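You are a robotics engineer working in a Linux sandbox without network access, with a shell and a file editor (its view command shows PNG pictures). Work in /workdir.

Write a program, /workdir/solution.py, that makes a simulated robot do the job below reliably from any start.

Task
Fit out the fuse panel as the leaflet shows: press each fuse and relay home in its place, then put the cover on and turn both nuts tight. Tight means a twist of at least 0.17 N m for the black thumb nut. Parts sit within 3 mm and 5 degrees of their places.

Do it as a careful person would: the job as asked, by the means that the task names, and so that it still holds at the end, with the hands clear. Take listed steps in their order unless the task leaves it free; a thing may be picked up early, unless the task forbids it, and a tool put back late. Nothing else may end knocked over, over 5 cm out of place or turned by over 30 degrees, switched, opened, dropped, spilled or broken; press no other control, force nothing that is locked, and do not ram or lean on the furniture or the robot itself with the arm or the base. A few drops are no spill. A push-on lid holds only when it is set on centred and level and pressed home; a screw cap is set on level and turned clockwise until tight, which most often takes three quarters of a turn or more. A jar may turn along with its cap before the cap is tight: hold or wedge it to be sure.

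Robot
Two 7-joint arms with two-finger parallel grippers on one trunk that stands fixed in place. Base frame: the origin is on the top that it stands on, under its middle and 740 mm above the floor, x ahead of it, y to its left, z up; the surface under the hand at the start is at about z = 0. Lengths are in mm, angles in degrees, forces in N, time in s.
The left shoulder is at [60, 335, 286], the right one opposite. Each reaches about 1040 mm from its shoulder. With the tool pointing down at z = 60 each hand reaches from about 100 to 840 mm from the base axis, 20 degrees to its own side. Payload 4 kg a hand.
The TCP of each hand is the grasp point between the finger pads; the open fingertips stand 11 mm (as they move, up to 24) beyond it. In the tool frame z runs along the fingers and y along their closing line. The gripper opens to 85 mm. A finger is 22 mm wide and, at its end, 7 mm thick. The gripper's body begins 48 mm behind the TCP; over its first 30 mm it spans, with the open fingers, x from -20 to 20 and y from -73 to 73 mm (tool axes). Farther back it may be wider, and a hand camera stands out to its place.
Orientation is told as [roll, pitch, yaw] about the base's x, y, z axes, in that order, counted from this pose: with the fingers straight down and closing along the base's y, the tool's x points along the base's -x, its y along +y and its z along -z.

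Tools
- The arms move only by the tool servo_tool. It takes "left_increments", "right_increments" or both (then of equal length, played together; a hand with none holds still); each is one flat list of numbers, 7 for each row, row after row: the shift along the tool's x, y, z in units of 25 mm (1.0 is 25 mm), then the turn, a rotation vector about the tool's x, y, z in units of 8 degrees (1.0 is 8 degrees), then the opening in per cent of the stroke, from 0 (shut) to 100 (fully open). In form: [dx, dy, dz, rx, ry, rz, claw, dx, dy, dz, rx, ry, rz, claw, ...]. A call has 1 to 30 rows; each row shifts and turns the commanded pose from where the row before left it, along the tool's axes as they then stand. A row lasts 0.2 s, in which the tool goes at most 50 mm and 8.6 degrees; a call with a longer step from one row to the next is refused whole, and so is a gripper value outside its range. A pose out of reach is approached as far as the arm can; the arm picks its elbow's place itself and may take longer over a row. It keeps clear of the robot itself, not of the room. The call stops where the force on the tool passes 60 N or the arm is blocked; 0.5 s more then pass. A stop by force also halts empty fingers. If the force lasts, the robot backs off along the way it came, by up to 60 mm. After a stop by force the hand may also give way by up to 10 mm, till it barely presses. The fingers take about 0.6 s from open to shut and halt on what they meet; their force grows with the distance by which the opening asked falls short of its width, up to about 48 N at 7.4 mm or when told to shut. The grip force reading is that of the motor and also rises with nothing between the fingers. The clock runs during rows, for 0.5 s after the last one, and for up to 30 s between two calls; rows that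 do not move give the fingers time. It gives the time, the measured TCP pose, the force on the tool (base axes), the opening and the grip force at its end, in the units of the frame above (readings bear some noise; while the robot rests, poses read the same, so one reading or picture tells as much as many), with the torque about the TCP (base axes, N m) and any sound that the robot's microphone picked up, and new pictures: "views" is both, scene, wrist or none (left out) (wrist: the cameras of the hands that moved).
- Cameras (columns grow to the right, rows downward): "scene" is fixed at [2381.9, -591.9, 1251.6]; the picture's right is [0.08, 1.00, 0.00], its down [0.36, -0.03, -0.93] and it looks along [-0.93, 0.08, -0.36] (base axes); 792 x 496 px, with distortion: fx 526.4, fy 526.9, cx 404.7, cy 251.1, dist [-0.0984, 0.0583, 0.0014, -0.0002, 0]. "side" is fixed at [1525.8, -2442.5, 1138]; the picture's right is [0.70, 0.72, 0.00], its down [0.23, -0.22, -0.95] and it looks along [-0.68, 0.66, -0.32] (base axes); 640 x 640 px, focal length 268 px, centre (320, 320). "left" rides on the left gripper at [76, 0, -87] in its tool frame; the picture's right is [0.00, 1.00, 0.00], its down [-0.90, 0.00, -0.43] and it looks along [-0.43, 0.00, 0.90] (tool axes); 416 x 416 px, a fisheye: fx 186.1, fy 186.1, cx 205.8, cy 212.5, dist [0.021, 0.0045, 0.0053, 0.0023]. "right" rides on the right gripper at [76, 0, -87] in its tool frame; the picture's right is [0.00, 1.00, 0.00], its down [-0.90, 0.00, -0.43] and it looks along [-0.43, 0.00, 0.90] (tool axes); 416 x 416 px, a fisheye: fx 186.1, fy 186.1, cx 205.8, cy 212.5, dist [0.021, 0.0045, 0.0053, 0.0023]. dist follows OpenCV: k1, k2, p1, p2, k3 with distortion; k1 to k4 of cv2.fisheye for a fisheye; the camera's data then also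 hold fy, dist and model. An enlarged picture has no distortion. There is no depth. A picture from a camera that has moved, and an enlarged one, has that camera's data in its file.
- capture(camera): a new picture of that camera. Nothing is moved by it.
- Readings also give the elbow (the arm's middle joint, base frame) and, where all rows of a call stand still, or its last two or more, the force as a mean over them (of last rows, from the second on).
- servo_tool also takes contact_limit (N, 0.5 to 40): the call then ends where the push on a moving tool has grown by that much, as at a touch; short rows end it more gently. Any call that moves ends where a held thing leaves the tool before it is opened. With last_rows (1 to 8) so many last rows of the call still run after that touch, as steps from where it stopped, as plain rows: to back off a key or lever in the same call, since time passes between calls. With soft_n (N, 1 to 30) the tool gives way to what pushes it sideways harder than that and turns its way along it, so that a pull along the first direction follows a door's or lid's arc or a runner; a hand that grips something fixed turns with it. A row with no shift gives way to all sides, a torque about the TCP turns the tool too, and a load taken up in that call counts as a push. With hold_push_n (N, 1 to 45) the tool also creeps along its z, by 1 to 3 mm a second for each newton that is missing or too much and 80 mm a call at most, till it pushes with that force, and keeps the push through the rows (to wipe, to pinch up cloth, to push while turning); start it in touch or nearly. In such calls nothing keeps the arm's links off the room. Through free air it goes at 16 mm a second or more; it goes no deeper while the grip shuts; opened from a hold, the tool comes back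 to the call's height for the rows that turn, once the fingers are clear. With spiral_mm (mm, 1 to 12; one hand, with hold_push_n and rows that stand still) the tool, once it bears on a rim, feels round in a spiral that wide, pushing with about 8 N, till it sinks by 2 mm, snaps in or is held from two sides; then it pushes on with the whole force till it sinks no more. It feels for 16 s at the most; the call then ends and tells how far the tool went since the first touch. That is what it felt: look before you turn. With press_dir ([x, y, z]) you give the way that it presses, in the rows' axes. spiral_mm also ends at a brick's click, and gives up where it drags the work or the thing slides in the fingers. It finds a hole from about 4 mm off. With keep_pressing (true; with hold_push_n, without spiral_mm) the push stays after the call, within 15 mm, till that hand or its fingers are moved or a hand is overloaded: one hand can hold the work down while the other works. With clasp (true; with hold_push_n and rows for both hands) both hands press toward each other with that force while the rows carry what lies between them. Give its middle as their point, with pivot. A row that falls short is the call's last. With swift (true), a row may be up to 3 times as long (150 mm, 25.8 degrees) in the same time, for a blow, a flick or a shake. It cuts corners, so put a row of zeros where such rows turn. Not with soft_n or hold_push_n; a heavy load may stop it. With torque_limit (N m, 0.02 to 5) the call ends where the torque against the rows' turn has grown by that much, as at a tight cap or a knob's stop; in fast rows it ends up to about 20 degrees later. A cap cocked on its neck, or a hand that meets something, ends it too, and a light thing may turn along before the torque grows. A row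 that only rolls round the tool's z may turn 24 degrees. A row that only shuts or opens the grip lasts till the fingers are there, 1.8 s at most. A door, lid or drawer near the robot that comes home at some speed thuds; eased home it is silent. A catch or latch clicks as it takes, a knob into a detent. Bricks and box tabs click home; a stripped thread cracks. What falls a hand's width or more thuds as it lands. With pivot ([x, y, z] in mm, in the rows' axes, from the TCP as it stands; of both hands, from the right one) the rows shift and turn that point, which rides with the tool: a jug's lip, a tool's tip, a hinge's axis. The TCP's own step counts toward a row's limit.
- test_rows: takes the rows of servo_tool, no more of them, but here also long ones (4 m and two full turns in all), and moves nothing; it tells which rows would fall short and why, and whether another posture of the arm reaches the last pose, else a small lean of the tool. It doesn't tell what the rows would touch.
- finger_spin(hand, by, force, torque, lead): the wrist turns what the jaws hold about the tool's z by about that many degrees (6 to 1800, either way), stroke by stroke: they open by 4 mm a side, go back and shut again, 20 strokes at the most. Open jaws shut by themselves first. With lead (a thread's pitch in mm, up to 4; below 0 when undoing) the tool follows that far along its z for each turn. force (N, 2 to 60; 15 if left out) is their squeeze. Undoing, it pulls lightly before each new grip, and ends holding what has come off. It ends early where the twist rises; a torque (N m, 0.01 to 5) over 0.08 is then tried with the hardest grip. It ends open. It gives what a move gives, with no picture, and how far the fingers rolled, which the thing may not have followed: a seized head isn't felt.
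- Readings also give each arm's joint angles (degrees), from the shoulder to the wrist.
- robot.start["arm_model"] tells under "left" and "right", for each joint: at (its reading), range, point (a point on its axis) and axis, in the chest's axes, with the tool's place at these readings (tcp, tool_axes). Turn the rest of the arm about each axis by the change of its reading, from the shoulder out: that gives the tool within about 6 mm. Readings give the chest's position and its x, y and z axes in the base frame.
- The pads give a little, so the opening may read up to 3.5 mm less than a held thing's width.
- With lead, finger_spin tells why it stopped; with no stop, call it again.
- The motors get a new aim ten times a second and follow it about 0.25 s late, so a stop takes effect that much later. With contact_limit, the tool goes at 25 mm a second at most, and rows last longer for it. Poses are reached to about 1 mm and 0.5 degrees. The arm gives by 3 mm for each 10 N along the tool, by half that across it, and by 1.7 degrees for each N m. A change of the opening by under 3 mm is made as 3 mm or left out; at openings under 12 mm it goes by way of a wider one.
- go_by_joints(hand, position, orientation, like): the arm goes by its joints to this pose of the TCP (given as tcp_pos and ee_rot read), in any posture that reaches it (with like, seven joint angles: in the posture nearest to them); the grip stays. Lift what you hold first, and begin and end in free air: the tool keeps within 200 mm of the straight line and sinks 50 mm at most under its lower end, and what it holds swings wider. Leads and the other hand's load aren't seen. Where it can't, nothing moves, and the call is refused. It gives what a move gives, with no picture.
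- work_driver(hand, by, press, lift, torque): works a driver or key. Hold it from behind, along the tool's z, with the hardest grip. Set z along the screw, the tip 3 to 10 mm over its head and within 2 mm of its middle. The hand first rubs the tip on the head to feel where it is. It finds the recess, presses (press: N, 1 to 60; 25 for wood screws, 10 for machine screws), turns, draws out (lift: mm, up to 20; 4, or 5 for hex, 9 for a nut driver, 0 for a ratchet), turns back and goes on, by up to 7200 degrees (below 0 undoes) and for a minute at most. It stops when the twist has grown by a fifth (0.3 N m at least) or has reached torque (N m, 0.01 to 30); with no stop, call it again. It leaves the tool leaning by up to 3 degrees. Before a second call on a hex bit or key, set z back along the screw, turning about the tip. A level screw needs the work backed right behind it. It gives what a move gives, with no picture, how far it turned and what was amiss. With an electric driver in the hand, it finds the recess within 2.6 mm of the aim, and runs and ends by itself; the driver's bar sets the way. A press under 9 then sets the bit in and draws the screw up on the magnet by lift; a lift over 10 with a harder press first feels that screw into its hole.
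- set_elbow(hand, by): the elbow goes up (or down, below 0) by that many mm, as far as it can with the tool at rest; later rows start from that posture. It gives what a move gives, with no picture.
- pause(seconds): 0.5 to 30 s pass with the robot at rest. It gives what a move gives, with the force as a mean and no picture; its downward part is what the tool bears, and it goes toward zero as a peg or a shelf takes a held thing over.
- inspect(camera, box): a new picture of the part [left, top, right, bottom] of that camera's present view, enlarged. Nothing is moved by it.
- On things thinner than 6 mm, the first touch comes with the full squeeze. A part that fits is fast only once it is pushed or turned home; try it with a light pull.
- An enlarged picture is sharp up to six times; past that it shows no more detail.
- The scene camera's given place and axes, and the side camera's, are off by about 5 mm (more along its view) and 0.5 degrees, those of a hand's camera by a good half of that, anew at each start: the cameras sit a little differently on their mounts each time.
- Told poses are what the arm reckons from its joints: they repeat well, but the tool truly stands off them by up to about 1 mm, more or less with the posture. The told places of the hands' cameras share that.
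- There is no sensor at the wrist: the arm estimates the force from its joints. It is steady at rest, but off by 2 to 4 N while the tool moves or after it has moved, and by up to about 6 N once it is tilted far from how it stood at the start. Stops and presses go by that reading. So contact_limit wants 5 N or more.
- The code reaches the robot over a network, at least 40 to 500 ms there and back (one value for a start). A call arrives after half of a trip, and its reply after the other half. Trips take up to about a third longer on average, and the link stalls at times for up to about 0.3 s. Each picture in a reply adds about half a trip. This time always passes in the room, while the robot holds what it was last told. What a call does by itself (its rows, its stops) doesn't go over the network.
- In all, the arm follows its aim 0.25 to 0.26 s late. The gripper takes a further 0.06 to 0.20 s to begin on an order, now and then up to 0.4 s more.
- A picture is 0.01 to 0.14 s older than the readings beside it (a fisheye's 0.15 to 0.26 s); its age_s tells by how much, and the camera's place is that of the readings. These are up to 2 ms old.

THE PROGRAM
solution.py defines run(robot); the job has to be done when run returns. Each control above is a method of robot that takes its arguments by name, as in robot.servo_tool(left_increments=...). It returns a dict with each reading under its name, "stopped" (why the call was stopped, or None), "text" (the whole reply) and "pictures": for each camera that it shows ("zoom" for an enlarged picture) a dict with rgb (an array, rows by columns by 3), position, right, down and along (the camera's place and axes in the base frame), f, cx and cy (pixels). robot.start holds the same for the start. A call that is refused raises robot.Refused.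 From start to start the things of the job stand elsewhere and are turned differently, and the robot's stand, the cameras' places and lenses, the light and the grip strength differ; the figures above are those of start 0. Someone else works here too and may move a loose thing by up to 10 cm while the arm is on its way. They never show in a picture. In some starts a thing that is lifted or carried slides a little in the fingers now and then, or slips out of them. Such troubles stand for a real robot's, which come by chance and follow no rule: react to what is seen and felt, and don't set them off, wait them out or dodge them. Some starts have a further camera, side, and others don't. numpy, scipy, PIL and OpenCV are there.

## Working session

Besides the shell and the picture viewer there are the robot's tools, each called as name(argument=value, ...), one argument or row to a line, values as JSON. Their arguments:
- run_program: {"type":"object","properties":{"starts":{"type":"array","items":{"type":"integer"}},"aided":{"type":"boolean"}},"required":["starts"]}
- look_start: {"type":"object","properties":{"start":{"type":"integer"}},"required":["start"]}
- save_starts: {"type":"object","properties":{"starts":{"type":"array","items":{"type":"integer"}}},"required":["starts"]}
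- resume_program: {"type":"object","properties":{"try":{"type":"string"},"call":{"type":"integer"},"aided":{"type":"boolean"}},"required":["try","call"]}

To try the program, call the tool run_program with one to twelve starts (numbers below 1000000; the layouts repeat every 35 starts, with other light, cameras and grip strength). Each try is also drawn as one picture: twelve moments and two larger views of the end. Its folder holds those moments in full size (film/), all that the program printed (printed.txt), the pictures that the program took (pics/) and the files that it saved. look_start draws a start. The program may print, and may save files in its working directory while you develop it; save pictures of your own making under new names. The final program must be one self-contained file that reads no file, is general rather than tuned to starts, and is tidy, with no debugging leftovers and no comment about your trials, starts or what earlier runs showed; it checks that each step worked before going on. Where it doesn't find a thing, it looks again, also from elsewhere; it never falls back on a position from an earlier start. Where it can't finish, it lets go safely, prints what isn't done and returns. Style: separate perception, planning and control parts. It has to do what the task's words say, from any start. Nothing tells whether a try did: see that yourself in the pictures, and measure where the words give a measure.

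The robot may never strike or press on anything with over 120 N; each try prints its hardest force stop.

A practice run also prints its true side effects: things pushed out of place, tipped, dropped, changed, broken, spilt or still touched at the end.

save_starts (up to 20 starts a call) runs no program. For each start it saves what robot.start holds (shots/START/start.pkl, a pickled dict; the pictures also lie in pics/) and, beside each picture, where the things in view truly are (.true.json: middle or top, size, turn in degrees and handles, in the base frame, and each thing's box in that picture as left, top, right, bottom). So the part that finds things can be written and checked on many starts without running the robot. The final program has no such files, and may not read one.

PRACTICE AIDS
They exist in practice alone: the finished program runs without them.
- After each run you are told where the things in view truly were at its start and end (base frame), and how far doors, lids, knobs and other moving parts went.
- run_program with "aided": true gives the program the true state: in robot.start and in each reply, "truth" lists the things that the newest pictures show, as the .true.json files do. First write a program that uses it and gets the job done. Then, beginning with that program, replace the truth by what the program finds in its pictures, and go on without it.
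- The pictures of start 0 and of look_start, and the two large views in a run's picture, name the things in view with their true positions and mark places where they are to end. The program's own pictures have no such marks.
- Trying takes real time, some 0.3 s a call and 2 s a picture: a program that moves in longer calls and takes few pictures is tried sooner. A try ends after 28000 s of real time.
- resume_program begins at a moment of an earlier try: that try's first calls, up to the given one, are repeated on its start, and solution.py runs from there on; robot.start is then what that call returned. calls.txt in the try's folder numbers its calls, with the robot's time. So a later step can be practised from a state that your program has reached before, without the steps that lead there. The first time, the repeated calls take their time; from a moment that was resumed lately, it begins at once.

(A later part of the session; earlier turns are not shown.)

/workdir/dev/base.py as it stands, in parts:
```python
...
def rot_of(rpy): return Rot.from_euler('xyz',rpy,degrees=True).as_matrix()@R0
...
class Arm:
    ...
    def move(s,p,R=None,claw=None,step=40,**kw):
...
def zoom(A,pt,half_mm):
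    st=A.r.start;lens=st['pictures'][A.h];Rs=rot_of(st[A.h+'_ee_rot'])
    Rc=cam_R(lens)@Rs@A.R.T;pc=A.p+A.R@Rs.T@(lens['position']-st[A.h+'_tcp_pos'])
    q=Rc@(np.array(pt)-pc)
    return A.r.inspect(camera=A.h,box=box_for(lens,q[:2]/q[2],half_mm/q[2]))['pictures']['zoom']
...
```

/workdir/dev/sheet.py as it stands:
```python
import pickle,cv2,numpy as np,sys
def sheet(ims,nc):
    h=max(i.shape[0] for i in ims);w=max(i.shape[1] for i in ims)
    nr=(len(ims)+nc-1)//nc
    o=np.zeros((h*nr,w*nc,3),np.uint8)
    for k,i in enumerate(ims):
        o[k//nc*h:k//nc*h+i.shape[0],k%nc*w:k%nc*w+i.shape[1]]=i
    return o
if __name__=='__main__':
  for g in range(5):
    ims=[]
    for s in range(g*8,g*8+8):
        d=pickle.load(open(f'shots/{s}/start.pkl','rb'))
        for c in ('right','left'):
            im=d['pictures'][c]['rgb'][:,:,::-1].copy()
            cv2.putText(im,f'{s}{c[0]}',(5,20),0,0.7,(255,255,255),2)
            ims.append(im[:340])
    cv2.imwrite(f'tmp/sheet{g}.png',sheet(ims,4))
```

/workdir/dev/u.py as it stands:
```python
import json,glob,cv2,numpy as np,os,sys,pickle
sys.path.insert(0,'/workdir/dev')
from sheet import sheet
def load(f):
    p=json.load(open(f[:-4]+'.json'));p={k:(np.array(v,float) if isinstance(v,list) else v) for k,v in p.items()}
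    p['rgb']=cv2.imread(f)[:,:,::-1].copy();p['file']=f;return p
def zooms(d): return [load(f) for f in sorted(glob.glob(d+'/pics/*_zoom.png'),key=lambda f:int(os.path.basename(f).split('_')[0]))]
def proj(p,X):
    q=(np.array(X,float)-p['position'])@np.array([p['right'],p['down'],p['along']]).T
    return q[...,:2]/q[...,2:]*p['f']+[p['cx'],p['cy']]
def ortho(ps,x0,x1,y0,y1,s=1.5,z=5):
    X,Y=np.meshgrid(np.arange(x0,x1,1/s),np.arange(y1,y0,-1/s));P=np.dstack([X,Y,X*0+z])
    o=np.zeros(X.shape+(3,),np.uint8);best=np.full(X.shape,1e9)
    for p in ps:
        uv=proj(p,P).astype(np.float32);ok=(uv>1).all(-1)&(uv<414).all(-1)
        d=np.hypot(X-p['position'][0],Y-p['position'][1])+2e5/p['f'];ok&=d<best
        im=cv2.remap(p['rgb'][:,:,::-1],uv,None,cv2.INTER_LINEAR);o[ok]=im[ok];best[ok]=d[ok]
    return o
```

View /workdir/tmp/a.png

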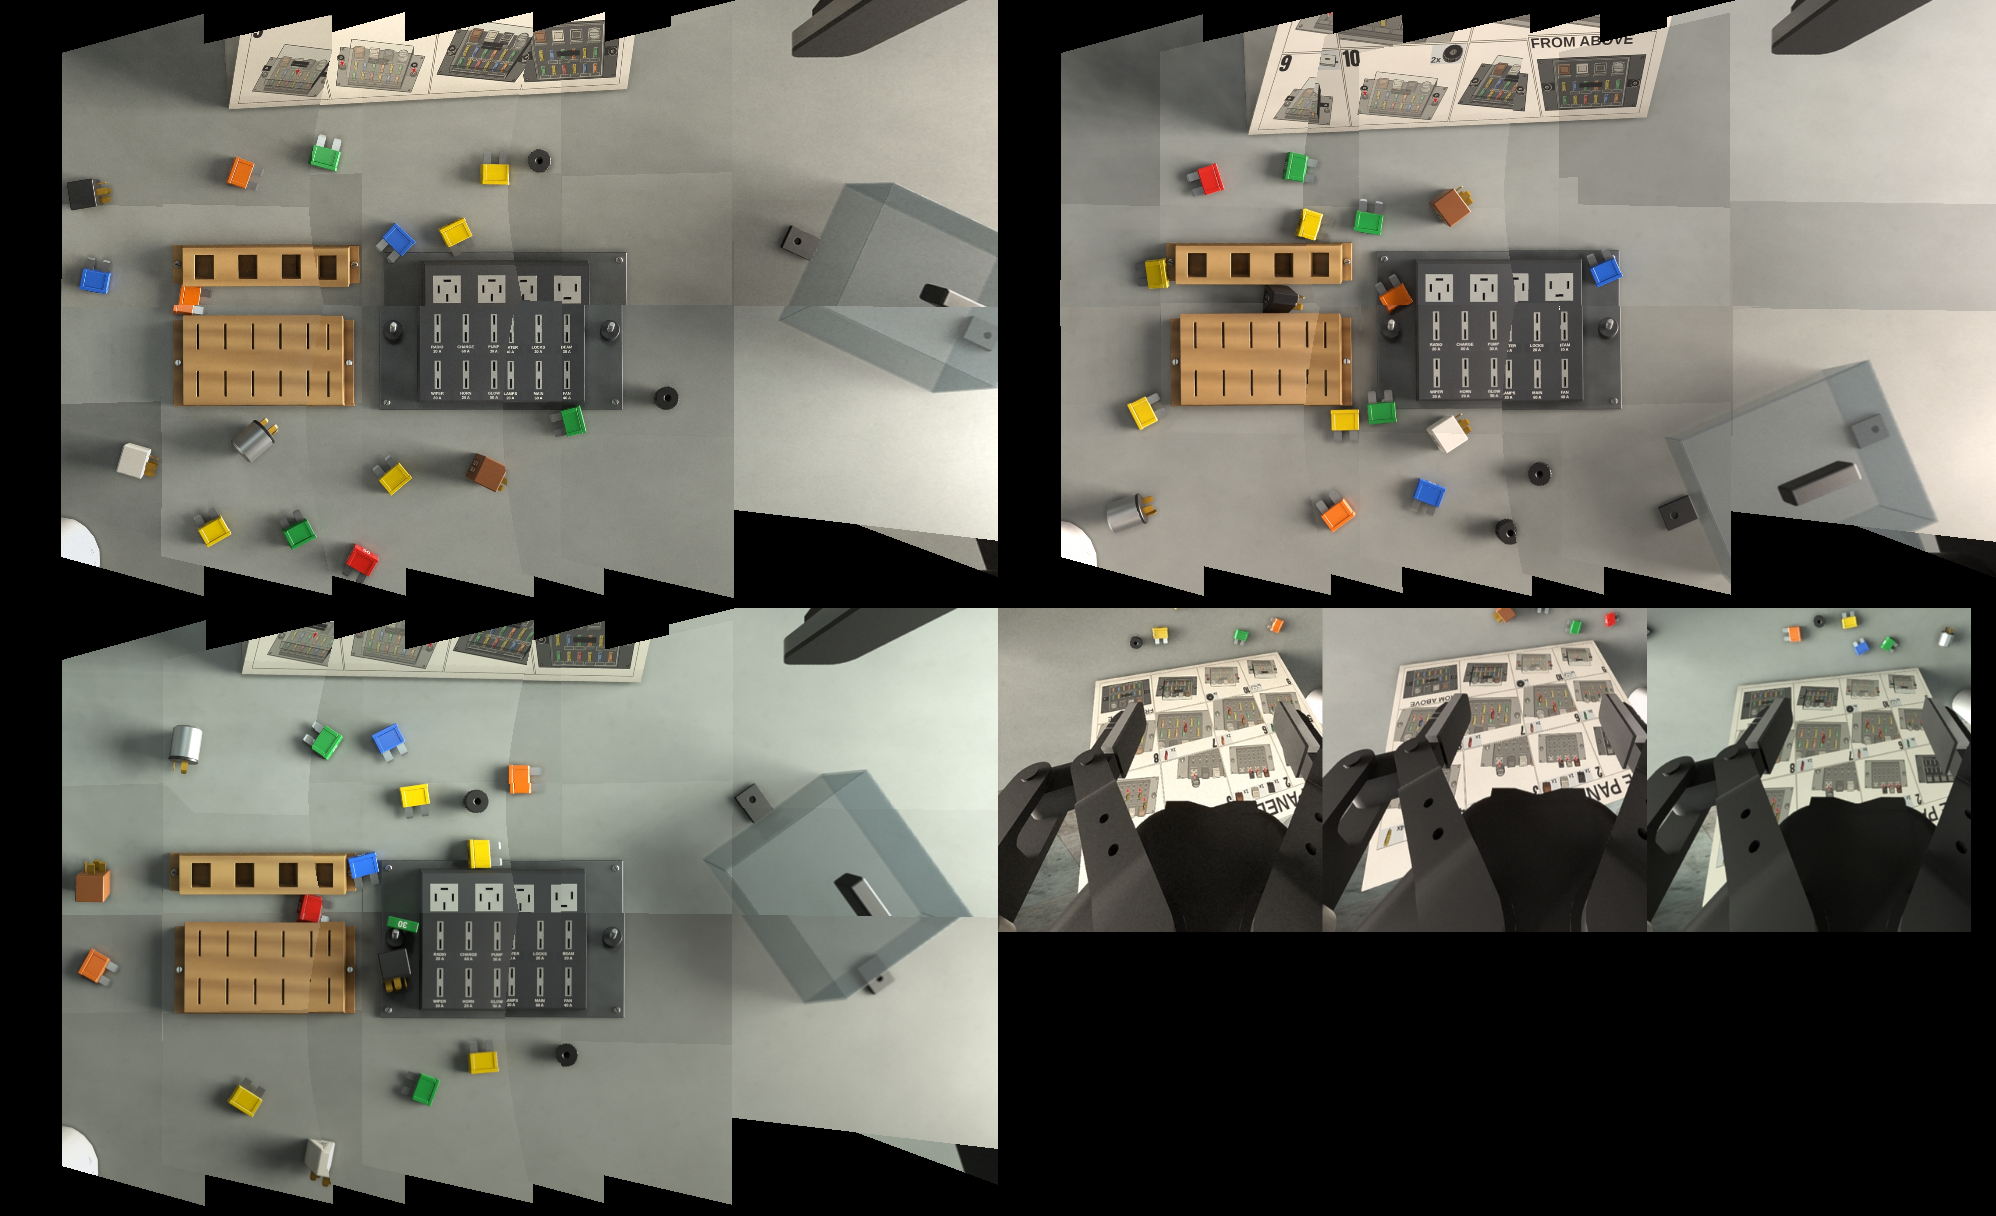

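```bash
cd /workdir && cat dev/base.py > solution.py; cat >> solution.py <<'E'
import time
def run(robot):
    L=Arm(robot,'left');Rr=Arm(robot,'right');t0=time.time()
    pickle.dump({k:v for k,v in robot.start.items()},open('start.pkl','wb'))
    Rr.move([400,-380,300]);k=0;T=[]
    for A,y in ((L,70),(Rr,-190)):
        for x in (160,385,610):
            A.move([x+76,y,230],rot_of([0,0,0]))
            for dx in (-60,60):
                for dy in (-75,75):
                    p=zoom(A,[x+dx,y+dy,0],92);k+=1
        for dy in (-120,120): zoom(A,[880,dy,0],170)
        if A is L:
            A.move([600,70,230])
            zoom(A,[600,230,40],150)
            A.move([400,200,340],rot_of([0,0,0]))
E
```

```text
(no output)
```

run_program(
  starts=[0,2,3,4,5,6,8,9,11,12,13,14],
  aided=true,
)

```text
start 0: the program ran to its end; ended at 24 s after 38 calls; force stops 0; side effects: none; picture: runs/006_start0/film.png
truly, at the start (base frame, mm): panel cover middle [872.0, -7.0, 34.0], turned -2.0 degrees; yellow blade fuse middle [171.0, 46.0, 4.0], turned 63.0 degrees; yellow blade fuse middle [131.0, -98.0, 4.0], turned 5.0 degrees; yellow blade fuse middle [379.0, 81.0, 4.0], turned -53.0 degrees; yellow blade fuse middle [552.0, 90.0, 4.0], turned -111.0 degrees; green blade fuse middle [313.0, -218.0, 4.0], turned -127.0 degrees; green blade fuse middle [435.0, 51.0, 4.0], turned -5.0 degrees; green blade fuse middle [218.0, 105.0, 4.0], turned -25.0 degrees; orange blade fuse middle [470.0, 12.0, 8.0], turned -180.0 degrees; orange blade fuse middle [300.0, 128.0, 4.0], turned -53.0 degrees; red blade fuse middle [580.0, -250.0, 4.0], turned 2.0 degrees; blue blade fuse middle [545.0, -171.0, 4.0], turned -37.0 degrees; blue blade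 fuse middle [463.0, 134.0, 4.0], turned 12.0 degrees; brown relay middle [495.0, -261.0, 14.0], turned -140.0 degrees; white relay middle [231.0, 177.0, 14.0], turned -53.0 degrees; black relay middle [258.0, -229.0, 14.0], turned 95.0 degrees
truly, at the end (base frame, mm): panel cover middle [872.0, -7.0, 34.0], turned -2.0 degrees; yellow blade fuse middle [171.0, 46.0, 4.0], turned 63.0 degrees; yellow blade fuse middle [131.0, -98.0, 4.0], turned 5.0 degrees; yellow blade fuse middle [379.0, 81.0, 4.0], turned -53.0 degrees; yellow blade fuse middle [552.0, 90.0, 4.0], turned -111.0 degrees; green blade fuse middle [313.0, -218.0, 4.0], turned -127.0 degrees; green blade fuse middle [435.0, 51.0, 4.0], turned -5.0 degrees; green blade fuse middle [218.0, 105.0, 4.0], turned -25.0 degrees; orange blade fuse middle [470.0, 12.0, 8.0], turned -180.0 degrees; orange blade fuse middle [300.0, 128.0, 4.0], turned -53.0 degrees; red blade fuse middle [580.0, -250.0, 4.0], turned 2.0 degrees; blue blade fuse middle [545.0, -171.0, 4.0], turned -37.0 degrees; blue blade fuse middle [463.0, 134.0, 4.0], turned 12.0 degrees; brown relay middle [495.0, -261.0, 14.0], turned -140.0 degrees; white relay middle [231.0, 177.0, 14.0], turned -53.0 degrees; black relay middle [258.0, -229.0, 14.0], turned 95.0 degrees

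start 2: the program ran to its end; ended at 36 s after 38 calls; force stops 0; side effects: none; picture: runs/006_start2/film.png
truly, at the start (base frame, mm): panel cover middle [881.0, -75.0, 34.0], turned -175.0 degrees; yellow blade fuse middle [345.0, 97.0, 4.0], turned 121.0 degrees; yellow blade fuse middle [226.0, -47.0, 4.0], turned 179.0 degrees; yellow blade fuse middle [527.0, -248.0, 4.0], turned -127.0 degrees; yellow blade fuse middle [653.0, -202.0, 4.0], turned -91.0 degrees; green blade fuse middle [166.0, 71.0, 4.0], turned -152.0 degrees; green blade fuse middle [296.0, -144.0, 4.0], turned 23.0 degrees; green blade fuse middle [284.0, -226.0, 4.0], turned 85.0 degrees; orange blade fuse middle [460.0, 122.0, 4.0], turned 105.0 degrees; orange blade fuse middle [157.0, -76.0, 4.0], turned -72.0 degrees; red blade fuse middle [137.0, -19.0, 4.0], turned 147.0 degrees; blue blade fuse middle [534.0, 79.0, 4.0], turned 109.0 degrees; blue blade fuse middle [620.0, 118.0, 4.0], turned -57.0 degrees; brown relay middle [346.0, -261.0, 14.0], turned 80.0 degrees; white relay middle [447.0, -251.0, 14.0], turned -14.0 degrees; black relay middle [196.0, 131.0, 14.0], turned -138.0 degrees
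truly, at the end (base frame, mm): panel cover middle [881.0, -75.0, 34.0], turned -175.0 degrees; yellow blade fuse middle [345.0, 97.0, 4.0], turned 121.0 degrees; yellow blade fuse middle [226.0, -47.0, 4.0], turned 179.0 degrees; yellow blade fuse middle [527.0, -248.0, 4.0], turned -127.0 degrees; yellow blade fuse middle [653.0, -202.0, 4.0], turned -91.0 degrees; green blade fuse middle [166.0, 71.0, 4.0], turned -152.0 degrees; green blade fuse middle [296.0, -144.0, 4.0], turned 23.0 degrees; green blade fuse middle [284.0, -226.0, 4.0], turned 85.0 degrees; orange blade fuse middle [460.0, 122.0, 4.0], turned 105.0 degrees; orange blade fuse middle [157.0, -76.0, 4.0], turned -72.0 degrees; red blade fuse middle [137.0, -19.0, 4.0], turned 147.0 degrees; blue blade fuse middle [534.0, 79.0, 4.0], turned 109.0 degrees; blue blade fuse middle [620.0, 118.0, 4.0], turned -57.0 degrees; brown relay middle [346.0, -261.0, 14.0], turned 80.0 degrees; white relay middle [447.0, -251.0, 14.0], turned -14.0 degrees; black relay middle [196.0, 131.0, 14.0], turned -138.0 degrees

start 3: the program ran to its end; ended at 23 s after 38 calls; force stops 0; side effects: none; picture: runs/006_start3/film.png
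truly, at the start (base frame, mm): panel cover middle [881.0, -10.0, 34.0], turned 138.0 degrees; yellow blade fuse middle [491.0, -237.0, 4.0], turned -64.0 degrees; yellow blade fuse middle [529.0, 108.0, 4.0], turned -80.0 degrees; yellow blade fuse middle [235.0, 116.0, 4.0], turned -111.0 degrees; yellow blade fuse middle [440.0, 93.0, 4.0], turned -176.0 degrees; green blade fuse middle [149.0, -31.0, 4.0], turned 125.0 degrees; green blade fuse middle [300.0, -163.0, 4.0], turned 54.0 degrees; green blade fuse middle [153.0, -176.0, 4.0], turned 67.0 degrees; orange blade fuse middle [595.0, -237.0, 4.0], turned -174.0 degrees; orange blade fuse middle [435.0, -110.0, 7.0], turned -4.0 degrees; red blade fuse middle [508.0, -139.0, 5.0], turned -106.0 degrees; blue blade fuse middle [609.0, 88.0, 4.0], turned -33.0 degrees; brown relay middle [215.0, 55.0, 16.0], turned 127.0 degrees; white relay middle [338.0, -268.0, 14.0], turned -39.0 degrees; black relay middle [397.0, 169.0, 14.0], turned 96.0 degrees; flasher relay middle [267.0, 164.0, 15.0], turned -92.0 degrees
truly, at the end (base frame, mm): panel cover middle [881.0, -10.0, 34.0], turned 138.0 degrees; yellow blade fuse middle [491.0, -237.0, 4.0], turned -64.0 degrees; yellow blade fuse middle [529.0, 108.0, 4.0], turned -80.0 degrees; yellow blade fuse middle [235.0, 116.0, 4.0], turned -111.0 degrees; yellow blade fuse middle [440.0, 93.0, 4.0], turned -176.0 degrees; green blade fuse middle [149.0, -31.0, 4.0], turned 125.0 degrees; green blade fuse middle [300.0, -163.0, 4.0], turned 54.0 degrees; green blade fuse middle [153.0, -176.0, 4.0], turned 67.0 degrees; orange blade fuse middle [595.0, -237.0, 4.0], turned -174.0 degrees; orange blade fuse middle [435.0, -110.0, 7.0], turned -4.0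 degrees; red blade fuse middle [508.0, -139.0, 5.0], turned -106.0 degrees; blue blade fuse middle [609.0, 88.0, 4.0], turned -33.0 degrees; blue blade fuse middle [685.0, -62.0, 11.0], turned 59.0 degrees; brown relay middle [215.0, 55.0, 16.0], turned 127.0 degrees; white relay middle [338.0, -268.0, 14.0], turned -39.0 degrees; black relay middle [397.0, 169.0, 14.0], turned 96.0 degrees

start 4: the program ran to its end; ended at 35 s after 38 calls; force stops 0; side effects: none; picture: runs/006_start4/film.png
truly, at the start (base frame, mm): panel cover middle [937.0, -24.0, 34.0], turned 14.0 degrees; yellow blade fuse middle [405.0, -148.0, 8.0], turned -175.0 degrees; yellow blade fuse middle [274.0, -54.0, 4.0], turned 2.0 degrees; yellow blade fuse middle [281.0, -226.0, 4.0], turned -47.0 degrees; yellow blade fuse middle [151.0, -278.0, 4.0], turned -155.0 degrees; green blade fuse middle [426.0, -59.0, 8.0], turned -93.0 degrees; green blade fuse middle [494.0, -208.0, 4.0], turned 121.0 degrees; green blade fuse middle [147.0, -220.0, 4.0], turned -100.0 degrees; orange blade fuse middle [406.0, 42.0, 4.0], turned 94.0 degrees; orange blade fuse middle [647.0, 73.0, 4.0], turned -69.0 degrees; red blade fuse middle [465.0, -299.0, 4.0], turned -156.0 degrees; blue blade fuse middle [513.0, 26.0, 4.0], turned -148.0 degrees; blue blade fuse middle [198.0, -220.0, 4.0], turned 81.0 degrees; brown relay middle [113.0, -90.0, 14.0], turned 26.0 degrees; white relay middle [229.0, 122.0, 14.0], turned 55.0 degrees; black relay middle [341.0, -283.0, 14.0], turned -116.0 degrees
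truly, at the end (base frame, mm): panel cover middle [937.0, -24.0, 34.0], turned 14.0 degrees; yellow blade fuse middle [405.0, -148.0, 8.0], turned -175.0 degrees; yellow blade fuse middle [274.0, -54.0, 4.0], turned 2.0 degrees; yellow blade fuse middle [281.0, -226.0, 4.0], turned -47.0 degrees; yellow blade fuse middle [151.0, -278.0, 4.0], turned -155.0 degrees; green blade fuse middle [426.0, -59.0, 8.0], turned -93.0 degrees; green blade fuse middle [494.0, -208.0, 4.0], turned 121.0 degrees; green blade fuse middle [147.0, -220.0, 4.0], turned -100.0 degrees; orange blade fuse middle [406.0, 42.0, 4.0], turned 94.0 degrees; orange blade fuse middle [647.0, 73.0, 4.0], turned -69.0 degrees; red blade fuse middle [465.0, -299.0, 4.0], turned -156.0 degrees; blue blade fuse middle [513.0, 26.0, 4.0], turned -148.0 degrees; blue blade fuse middle [198.0, -220.0, 4.0], turned 81.0 degrees; brown relay middle [113.0, -90.0, 14.0], turned 26.0 degrees; white relay middle [229.0, 122.0, 14.0], turned 55.0 degrees; black relay middle [341.0, -283.0, 14.0], turned -116.0 degrees

start 5: the program ran to its end; ended at 31 s after 38 calls; force stops 0; side effects: none; picture: runs/006_start5/film.png
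truly, at the start (base frame, mm): panel cover middle [873.0, 52.0, 34.0], turned -73.0 degrees; yellow blade fuse middle [460.0, 43.0, 9.0], turned 90.0 degrees; yellow blade fuse middle [225.0, 139.0, 4.0], turned -58.0 degrees; yellow blade fuse middle [634.0, 94.0, 4.0], turned 176.0 degrees; yellow blade fuse middle [403.0, -241.0, 4.0], turned -23.0 degrees; green blade fuse middle [732.0, -170.0, 4.0], turned -84.0 degrees; green blade fuse middle [455.0, -105.0, 8.0], turned -178.0 degrees; green blade fuse middle [346.0, 106.0, 4.0], turned 102.0 degrees; orange blade fuse middle [665.0, -174.0, 4.0], turned -157.0 degrees; orange blade fuse middle [535.0, 84.0, 4.0], turned 99.0 degrees; red blade fuse middle [329.0, -230.0, 4.0], turned 132.0 degrees; blue blade fuse middle [224.0, -90.0, 6.0], turned 180.0 degrees; blue blade fuse middle [474.0, -235.0, 4.0], turned 22.0 degrees; brown relay middle [523.0, -158.0, 14.0], turned -175.0 degrees; white relay middle [221.0, -21.0, 16.0], turned 158.0 degrees; black relay middle [489.0, -304.0, 14.0], turned -92.0 degrees
truly, at the end (base frame, mm): panel cover middle [873.0, 52.0, 34.0], turned -73.0 degrees; yellow blade fuse middle [460.0, 43.0, 9.0], turned 90.0 degrees; yellow blade fuse middle [225.0, 139.0, 4.0], turned -58.0 degrees; yellow blade fuse middle [634.0, 94.0, 4.0], turned 176.0 degrees; yellow blade fuse middle [403.0, -241.0, 4.0], turned -23.0 degrees; green blade fuse middle [732.0, -170.0, 4.0], turned -84.0 degrees; green blade fuse middle [455.0, -105.0, 8.0], turned -178.0 degrees; green blade fuse middle [346.0, 106.0, 4.0], turned 102.0 degrees; orange blade fuse middle [665.0, -174.0, 4.0], turned -157.0 degrees; orange blade fuse middle [535.0, 84.0, 4.0], turned 99.0 degrees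; red blade fuse middle [329.0, -230.0, 4.0], turned 132.0 degrees; blue blade fuse middle [224.0, -90.0, 6.0], turned 180.0 degrees; blue blade fuse middle [474.0, -235.0, 4.0], turned 22.0 degrees; brown relay middle [523.0, -158.0, 14.0], turned -175.0 degrees; white relay middle [221.0, -21.0, 16.0], turned 158.0 degrees; black relay middle [489.0, -304.0, 14.0], turned -92.0 degrees

start 6: the program ran to its end; ended at 33 s after 38 calls; force stops 0; side effects: none; picture: runs/006_start6/film.png
truly, at the start (base frame, mm): panel cover middle [916.0, 174.0, 34.0], turned 76.0 degrees; yellow blade fuse middle [402.0, -276.0, 4.0], turned -107.0 degrees; yellow blade fuse middle [539.0, -260.0, 4.0], turned -163.0 degrees; yellow blade fuse middle [453.0, 13.0, 8.0], turned 174.0 degrees; yellow blade fuse middle [544.0, -182.0, 4.0], turned -163.0 degrees; green blade fuse middle [177.0, 22.0, 4.0], turned 3.0 degrees; green blade fuse middle [222.0, -45.0, 5.0], turned -180.0 degrees; green blade fuse middle [272.0, 99.0, 4.0], turned -18.0 degrees; orange blade fuse middle [569.0, 101.0, 4.0], turned -34.0 degrees; orange blade fuse middle [458.0, 91.0, 4.0], turned -115.0 degrees; red blade fuse middle [370.0, 94.0, 4.0], turned -159.0 degrees; blue blade fuse middle [220.0, -199.0, 4.0], turned 41.0 degrees; blue blade fuse middle [341.0, -213.0, 4.0], turned 123.0 degrees; brown relay middle [312.0, -308.0, 14.0], turned -106.0 degrees; white relay middle [411.0, -150.0, 14.0], turned 99.0 degrees; black relay middle [495.0, -157.0, 14.0], turned -78.0 degrees
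truly, at the end (base frame, mm): panel cover middle [916.0, 174.0, 34.0], turned 76.0 degrees; yellow blade fuse middle [402.0, -276.0, 4.0], turned -107.0 degrees; yellow blade fuse middle [539.0, -260.0, 4.0], turned -163.0 degrees; yellow blade fuse middle [453.0, 13.0, 8.0], turned 174.0 degrees; yellow blade fuse middle [544.0, -182.0, 4.0], turned -163.0 degrees; green blade fuse middle [177.0, 22.0, 4.0], turned 3.0 degrees; green blade fuse middle [222.0, -45.0, 5.0], turned -180.0 degrees; green blade fuse middle [272.0, 99.0, 4.0], turned -18.0 degrees; orange blade fuse middle [569.0, 101.0, 4.0], turned -34.0 degrees; orange blade fuse middle [458.0, 91.0, 4.0], turned -115.0 degrees; red blade fuse middle [370.0, 94.0, 4.0], turned -159.0 degrees; blue blade fuse middle [220.0, -199.0, 4.0], turned 41.0 degrees; blue blade fuse middle [341.0, -213.0, 4.0], turned 123.0 degrees; brown relay middle [312.0, -308.0, 14.0], turned -106.0 degrees; white relay middle [411.0, -150.0, 14.0], turned 99.0 degrees; black relay middle [495.0, -157.0, 14.0], turned -78.0 degrees

start 8: the program ran to its end; ended at 21 s after 38 calls; force stops 0; side effects: none; picture: runs/006_start8/film.png
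truly, at the start (base frame, mm): panel cover middle [922.0, 13.0, 34.0], turned -173.0 degrees; yellow blade fuse middle [530.0, 116.0, 4.0], turned -139.0 degrees; yellow blade fuse middle [492.0, -293.0, 4.0], turned -40.0 degrees; yellow blade fuse middle [318.0, -175.0, 4.0], turned 33.0 degrees; yellow blade fuse middle [451.0, 95.0, 4.0], turned 135.0 degrees; green blade fuse middle [229.0, 63.0, 7.0], turned 102.0 degrees; green blade fuse middle [320.0, 110.0, 4.0], turned -45.0 degrees; green blade fuse middle [175.0, 132.0, 4.0], turned 8.0 degrees; orange blade fuse middle [536.0, 58.0, 6.0], turned 90.0 degrees; orange blade fuse middle [467.0, -229.0, 4.0], turned 142.0 degrees; red blade fuse middle [743.0, -7.0, 4.0], turned 94.0 degrees; blue blade fuse middle [155.0, -163.0, 4.0], turned -114.0 degrees; blue blade fuse middle [514.0, -164.0, 4.0], turned -103.0 degrees; brown relay middle [386.0, 115.0, 14.0], turned -83.0 degrees; white relay middle [475.0, 1.0, 18.0], turned 89.0 degrees; black relay middle [201.0, -237.0, 14.0], turned 127.0 degrees
truly, at the end (base frame, mm): panel cover middle [922.0, 13.0, 34.0], turned -173.0 degrees; yellow blade fuse middle [530.0, 116.0, 4.0], turned -139.0 degrees; yellow blade fuse middle [492.0, -293.0, 4.0], turned -40.0 degrees; yellow blade fuse middle [318.0, -175.0, 4.0], turned 33.0 degrees; yellow blade fuse middle [451.0, 95.0, 4.0], turned 135.0 degrees; green blade fuse middle [229.0, 63.0, 7.0], turned 102.0 degrees; green blade fuse middle [320.0, 110.0, 4.0], turned -45.0 degrees; green blade fuse middle [175.0, 132.0, 4.0], turned 8.0 degrees; orange blade fuse middle [536.0, 58.0, 6.0], turned 90.0 degrees; orange blade fuse middle [467.0, -229.0, 4.0], turned 142.0 degrees; red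 blade fuse middle [743.0, -7.0, 4.0], turned 94.0 degrees; blue blade fuse middle [155.0, -163.0, 4.0], turned -114.0 degrees; blue blade fuse middle [514.0, -164.0, 4.0], turned -103.0 degrees; brown relay middle [386.0, 115.0, 14.0], turned -83.0 degrees; white relay middle [475.0, 1.0, 18.0], turned 89.0 degrees; black relay middle [201.0, -237.0, 14.0], turned 127.0 degrees

start 9: the program ran to its end; ended at 21 s after 38 calls; force stops 0; side effects: none; picture: runs/006_start9/film.png
truly, at the start (base frame, mm): panel cover middle [862.0, 69.0, 34.0], turned 150.0 degrees; yellow blade fuse middle [312.0, -283.0, 4.0], turned -9.0 degrees; yellow blade fuse middle [172.0, -294.0, 4.0], turned 120.0 degrees; yellow blade fuse middle [503.0, 52.0, 4.0], turned -1.0 degrees; yellow blade fuse middle [163.0, -181.0, 4.0], turned -125.0 degrees; green blade fuse middle [394.0, 64.0, 4.0], turned -25.0 degrees; green blade fuse middle [202.0, -54.0, 4.0], turned -130.0 degrees; green blade fuse middle [126.0, 53.0, 4.0], turned -132.0 degrees; orange blade fuse middle [112.0, -118.0, 4.0], turned 11.0 degrees; orange blade fuse middle [574.0, -278.0, 4.0], turned -152.0 degrees; red blade fuse middle [489.0, -256.0, 4.0], turned 75.0 degrees; blue blade fuse middle [278.0, -302.0, 4.0], turned -143.0 degrees; blue blade fuse middle [392.0, -25.0, 7.0], turned 180.0 degrees; brown relay middle [238.0, 25.0, 14.0], turned 137.0 degrees; white relay middle [407.0, -235.0, 14.0], turned -82.0 degrees; black relay middle [570.0, 50.0, 14.0], turned -139.0 degrees
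truly, at the end (base frame, mm): panel cover middle [862.0, 69.0, 34.0], turned 150.0 degrees; yellow blade fuse middle [312.0, -283.0, 4.0], turned -9.0 degrees; yellow blade fuse middle [172.0, -294.0, 4.0], turned 120.0 degrees; yellow blade fuse middle [503.0, 52.0, 4.0], turned -1.0 degrees; yellow blade fuse middle [163.0, -181.0, 4.0], turned -125.0 degrees; green blade fuse middle [394.0, 64.0, 4.0], turned -25.0 degrees; green blade fuse middle [202.0, -54.0, 4.0], turned -130.0 degrees; green blade fuse middle [126.0, 53.0, 4.0], turned -132.0 degrees; orange blade fuse middle [112.0, -118.0, 4.0], turned 11.0 degrees; orange blade fuse middle [574.0, -278.0, 4.0], turned -152.0 degrees; red blade fuse middle [489.0, -256.0, 4.0], turned 75.0 degrees; blue blade fuse middle [278.0, -302.0, 4.0], turned -143.0 degrees; blue blade fuse middle [392.0, -25.0, 7.0], turned 180.0 degrees; brown relay middle [238.0, 25.0, 14.0], turned 137.0 degrees; white relay middle [407.0, -235.0, 14.0], turned -82.0 degrees; black relay middle [570.0, 50.0, 14.0], turned -139.0 degrees

start 11: the program ran to its end; ended at 30 s after 38 calls; force stops 0; side effects: none; picture: runs/006_start11/film.png
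truly, at the start (base frame, mm): panel cover middle [922.0, 7.0, 34.0], turned 91.0 degrees; yellow blade fuse middle [201.0, 101.0, 4.0], turned -52.0 degrees; yellow blade fuse middle [436.0, -225.0, 4.0], turned -167.0 degrees; yellow blade fuse middle [148.0, -68.0, 4.0], turned 142.0 degrees; yellow blade fuse middle [551.0, 98.0, 4.0], turned -169.0 degrees; green blade fuse middle [658.0, -241.0, 4.0], turned 102.0 degrees; green blade fuse middle [348.0, 72.0, 4.0], turned -157.0 degrees; green blade fuse middle [415.0, -59.0, 6.0], turned 85.0 degrees; orange blade fuse middle [160.0, -143.0, 4.0], turned -104.0 degrees; orange blade fuse middle [299.0, -57.0, 4.0], turned -27.0 degrees; red blade fuse middle [477.0, 72.0, 4.0], turned 122.0 degrees; blue blade fuse middle [229.0, 53.0, 4.0], turned 90.0 degrees; blue blade fuse middle [264.0, -209.0, 4.0], turned -179.0 degrees; brown relay middle [364.0, -286.0, 14.0], turned 156.0 degrees; white relay middle [226.0, -102.0, 17.0], turned -180.0 degrees; black relay middle [461.0, 13.0, 14.0], turned -107.0 degrees
truly, at the end (base frame, mm): panel cover middle [922.0, 7.0, 34.0], turned 91.0 degrees; yellow blade fuse middle [201.0, 101.0, 4.0], turned -52.0 degrees; yellow blade fuse middle [436.0, -225.0, 4.0], turned -167.0 degrees; yellow blade fuse middle [148.0, -68.0, 4.0], turned 142.0 degrees; yellow blade fuse middle [551.0, 98.0, 4.0], turned -169.0 degrees; green blade fuse middle [658.0, -241.0, 4.0], turned 102.0 degrees; green blade fuse middle [348.0, 72.0, 4.0], turned -157.0 degrees; green blade fuse middle [415.0, -59.0, 6.0], turned 85.0 degrees; orange blade fuse middle [160.0, -143.0, 4.0], turned -104.0 degrees; orange blade fuse middle [299.0, -57.0, 4.0], turned -27.0 degrees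; red blade fuse middle [477.0, 72.0, 4.0], turned 122.0 degrees; blue blade fuse middle [229.0, 53.0, 4.0], turned 90.0 degrees; blue blade fuse middle [264.0, -209.0, 4.0], turned -179.0 degrees; brown relay middle [364.0, -286.0, 14.0], turned 156.0 degrees; white relay middle [226.0, -102.0, 17.0], turned -180.0 degrees; black relay middle [461.0, 13.0, 14.0], turned -107.0 degrees

start 12: the program ran to its end; ended at 36 s after 38 calls; force stops 0; side effects: none; picture: runs/006_start12/film.png
truly, at the start (base frame, mm): panel cover middle [930.0, -132.0, 34.0], turned 83.0 degrees; yellow blade fuse middle [414.0, -334.0, 4.0], turned -149.0 degrees; yellow blade fuse middle [200.0, -234.0, 4.0], turned -26.0 degrees; yellow blade fuse middle [505.0, 52.0, 4.0], turned -17.0 degrees; yellow blade fuse middle [476.0, -232.0, 4.0], turned -50.0 degrees; green blade fuse middle [168.0, -33.0, 4.0], turned 8.0 degrees; green blade fuse middle [598.0, -254.0, 4.0], turned 69.0 degrees; green blade fuse middle [349.0, -216.0, 4.0], turned 167.0 degrees; orange blade fuse middle [220.0, 73.0, 4.0], turned -18.0 degrees; orange blade fuse middle [439.0, -102.0, 7.0], turned 0.0 degrees; red blade fuse middle [359.0, 55.0, 4.0], turned 124.0 degrees; blue blade fuse middle [746.0, 10.0, 4.0], turned 96.0 degrees; blue blade fuse middle [186.0, -103.0, 4.0], turned 28.0 degrees; brown relay middle [583.0, 52.0, 14.0], turned 61.0 degrees; white relay middle [428.0, 83.0, 14.0], turned -4.0 degrees; black relay middle [537.0, -262.0, 14.0], turned -72.0 degrees
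truly, at the end (base frame, mm): panel cover middle [930.0, -132.0, 34.0], turned 83.0 degrees; yellow blade fuse middle [414.0, -334.0, 4.0], turned -149.0 degrees; yellow blade fuse middle [200.0, -234.0, 4.0], turned -26.0 degrees; yellow blade fuse middle [505.0, 52.0, 4.0], turned -17.0 degrees; yellow blade fuse middle [476.0, -232.0, 4.0], turned -50.0 degrees; green blade fuse middle [168.0, -33.0, 4.0], turned 8.0 degrees; green blade fuse middle [598.0, -254.0, 4.0], turned 69.0 degrees; green blade fuse middle [349.0, -216.0, 4.0], turned 167.0 degrees; orange blade fuse middle [220.0, 73.0, 4.0], turned -18.0 degrees; orange blade fuse middle [439.0, -102.0, 7.0], turned 0.0 degrees; red blade fuse middle [359.0, 55.0, 4.0], turned 124.0 degrees; blue blade fuse middle [746.0, 10.0, 4.0], turned 96.0 degrees; blue blade fuse middle [186.0, -103.0, 4.0], turned 28.0 degrees; brown relay middle [583.0, 52.0, 14.0], turned 61.0 degrees; white relay middle [428.0, 83.0, 14.0], turned -4.0 degrees; black relay middle [537.0, -262.0, 14.0], turned -72.0 degrees

start 13: the program ran to its end; ended at 26 s after 38 calls; force stops 0; side effects: none; picture: runs/006_start13/film.png
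truly, at the start (base frame, mm): panel cover middle [920.0, -34.0, 34.0], turned 11.0 degrees; yellow blade fuse middle [320.0, -172.0, 4.0], turned 75.0 degrees; yellow blade fuse middle [339.0, 107.0, 4.0], turned 55.0 degrees; yellow blade fuse middle [264.0, 87.0, 4.0], turned -44.0 degrees; yellow blade fuse middle [261.0, -159.0, 4.0], turned 43.0 degrees; green blade fuse middle [490.0, -208.0, 4.0], turned -40.0 degrees; green blade fuse middle [578.0, 56.0, 4.0], turned 90.0 degrees; green blade fuse middle [158.0, 106.0, 4.0], turned -161.0 degrees; orange blade fuse middle [218.0, -78.0, 6.0], turned -180.0 degrees; orange blade fuse middle [616.0, -236.0, 4.0], turned 151.0 degrees; red blade fuse middle [455.0, 106.0, 4.0], turned -112.0 degrees; blue blade fuse middle [229.0, -7.0, 4.0], turned 36.0 degrees; blue blade fuse middle [483.0, -128.0, 7.0], turned -90.0 degrees; brown relay middle [244.0, -216.0, 14.0], turned 85.0 degrees; white relay middle [442.0, -62.0, 15.0], turned 0.0 degrees; black relay middle [543.0, 133.0, 14.0], turned -123.0 degrees
truly, at the end (base frame, mm): panel cover middle [920.0, -34.0, 34.0], turned 11.0 degrees; yellow blade fuse middle [320.0, -172.0, 4.0], turned 75.0 degrees; yellow blade fuse middle [339.0, 107.0, 4.0], turned 55.0 degrees; yellow blade fuse middle [264.0, 87.0, 4.0], turned -44.0 degrees; yellow blade fuse middle [261.0, -159.0, 4.0], turned 43.0 degrees; green blade fuse middle [490.0, -208.0, 4.0], turned -40.0 degrees; green blade fuse middle [578.0, 56.0, 4.0], turned 90.0 degrees; green blade fuse middle [158.0, 106.0, 4.0], turned -161.0 degrees; orange blade fuse middle [218.0, -78.0, 6.0], turned -180.0 degrees; orange blade fuse middle [616.0, -236.0, 4.0], turned 151.0 degrees; red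 blade fuse middle [455.0, 106.0, 4.0], turned -112.0 degrees; blue blade fuse middle [229.0, -7.0, 4.0], turned 36.0 degrees; blue blade fuse middle [483.0, -128.0, 7.0], turned -90.0 degrees; brown relay middle [244.0, -216.0, 14.0], turned 85.0 degrees; white relay middle [442.0, -62.0, 15.0], turned 0.0 degrees; black relay middle [543.0, 133.0, 14.0], turned -123.0 degrees

start 14: the program ran to its end; ended at 24 s after 38 calls; force stops 0; side effects: none; picture: runs/006_start14/film.png
truly, at the start (base frame, mm): panel cover middle [823.0, 144.0, 34.0], turned 159.0 degrees; yellow blade fuse middle [531.0, -242.0, 4.0], turned 79.0 degrees; yellow blade fuse middle [384.0, -218.0, 4.0], turned -111.0 degrees; yellow blade fuse middle [465.0, 59.0, 6.0], turned 90.0 degrees; yellow blade fuse middle [484.0, -133.0, 7.0], turned -90.0 degrees; green blade fuse middle [361.0, 91.0, 4.0], turned 135.0 degrees; green blade fuse middle [252.0, 135.0, 4.0], turned 14.0 degrees; green blade fuse middle [442.0, -10.0, 7.0], turned 180.0 degrees; orange blade fuse middle [470.0, 132.0, 4.0], turned 166.0 degrees; orange blade fuse middle [201.0, 112.0, 4.0], turned -93.0 degrees; red blade fuse middle [255.0, -197.0, 4.0], turned -129.0 degrees; blue blade fuse middle [220.0, -83.0, 4.0], turned 153.0 degrees; blue blade fuse middle [615.0, 107.0, 4.0], turned -154.0 degrees; brown relay middle [607.0, 56.0, 16.0], turned 88.0 degrees; white relay middle [166.0, 11.0, 14.0], turned -120.0 degrees; black relay middle [358.0, -289.0, 14.0], turned 165.0 degrees
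truly, at the end (base frame, mm): panel cover middle [823.0, 144.0, 34.0], turned 159.0 degrees; yellow blade fuse middle [531.0, -242.0, 4.0], turned 79.0 degrees; yellow blade fuse middle [384.0, -218.0, 4.0], turned -111.0 degrees; yellow blade fuse middle [465.0, 59.0, 6.0], turned 90.0 degrees; yellow blade fuse middle [484.0, -133.0, 7.0], turned -90.0 degrees; green blade fuse middle [361.0, 91.0, 4.0], turned 135.0 degrees; green blade fuse middle [252.0, 135.0, 4.0], turned 14.0 degrees; green blade fuse middle [442.0, -10.0, 7.0], turned 180.0 degrees; orange blade fuse middle [470.0, 132.0, 4.0], turned 166.0 degrees; orange blade fuse middle [201.0, 112.0, 4.0], turned -93.0 degrees; red blade fuse middle [255.0, -197.0, 4.0], turned -129.0 degrees; blue blade fuse middle [220.0, -83.0, 4.0], turned 153.0 degrees; blue blade fuse middle [615.0, 107.0, 4.0], turned -154.0 degrees; brown relay middle [607.0, 56.0, 16.0], turned 88.0 degrees; white relay middle [166.0, 11.0, 14.0], turned -120.0 degrees; black relay middle [358.0, -289.0, 14.0], turned 165.0 degrees
```

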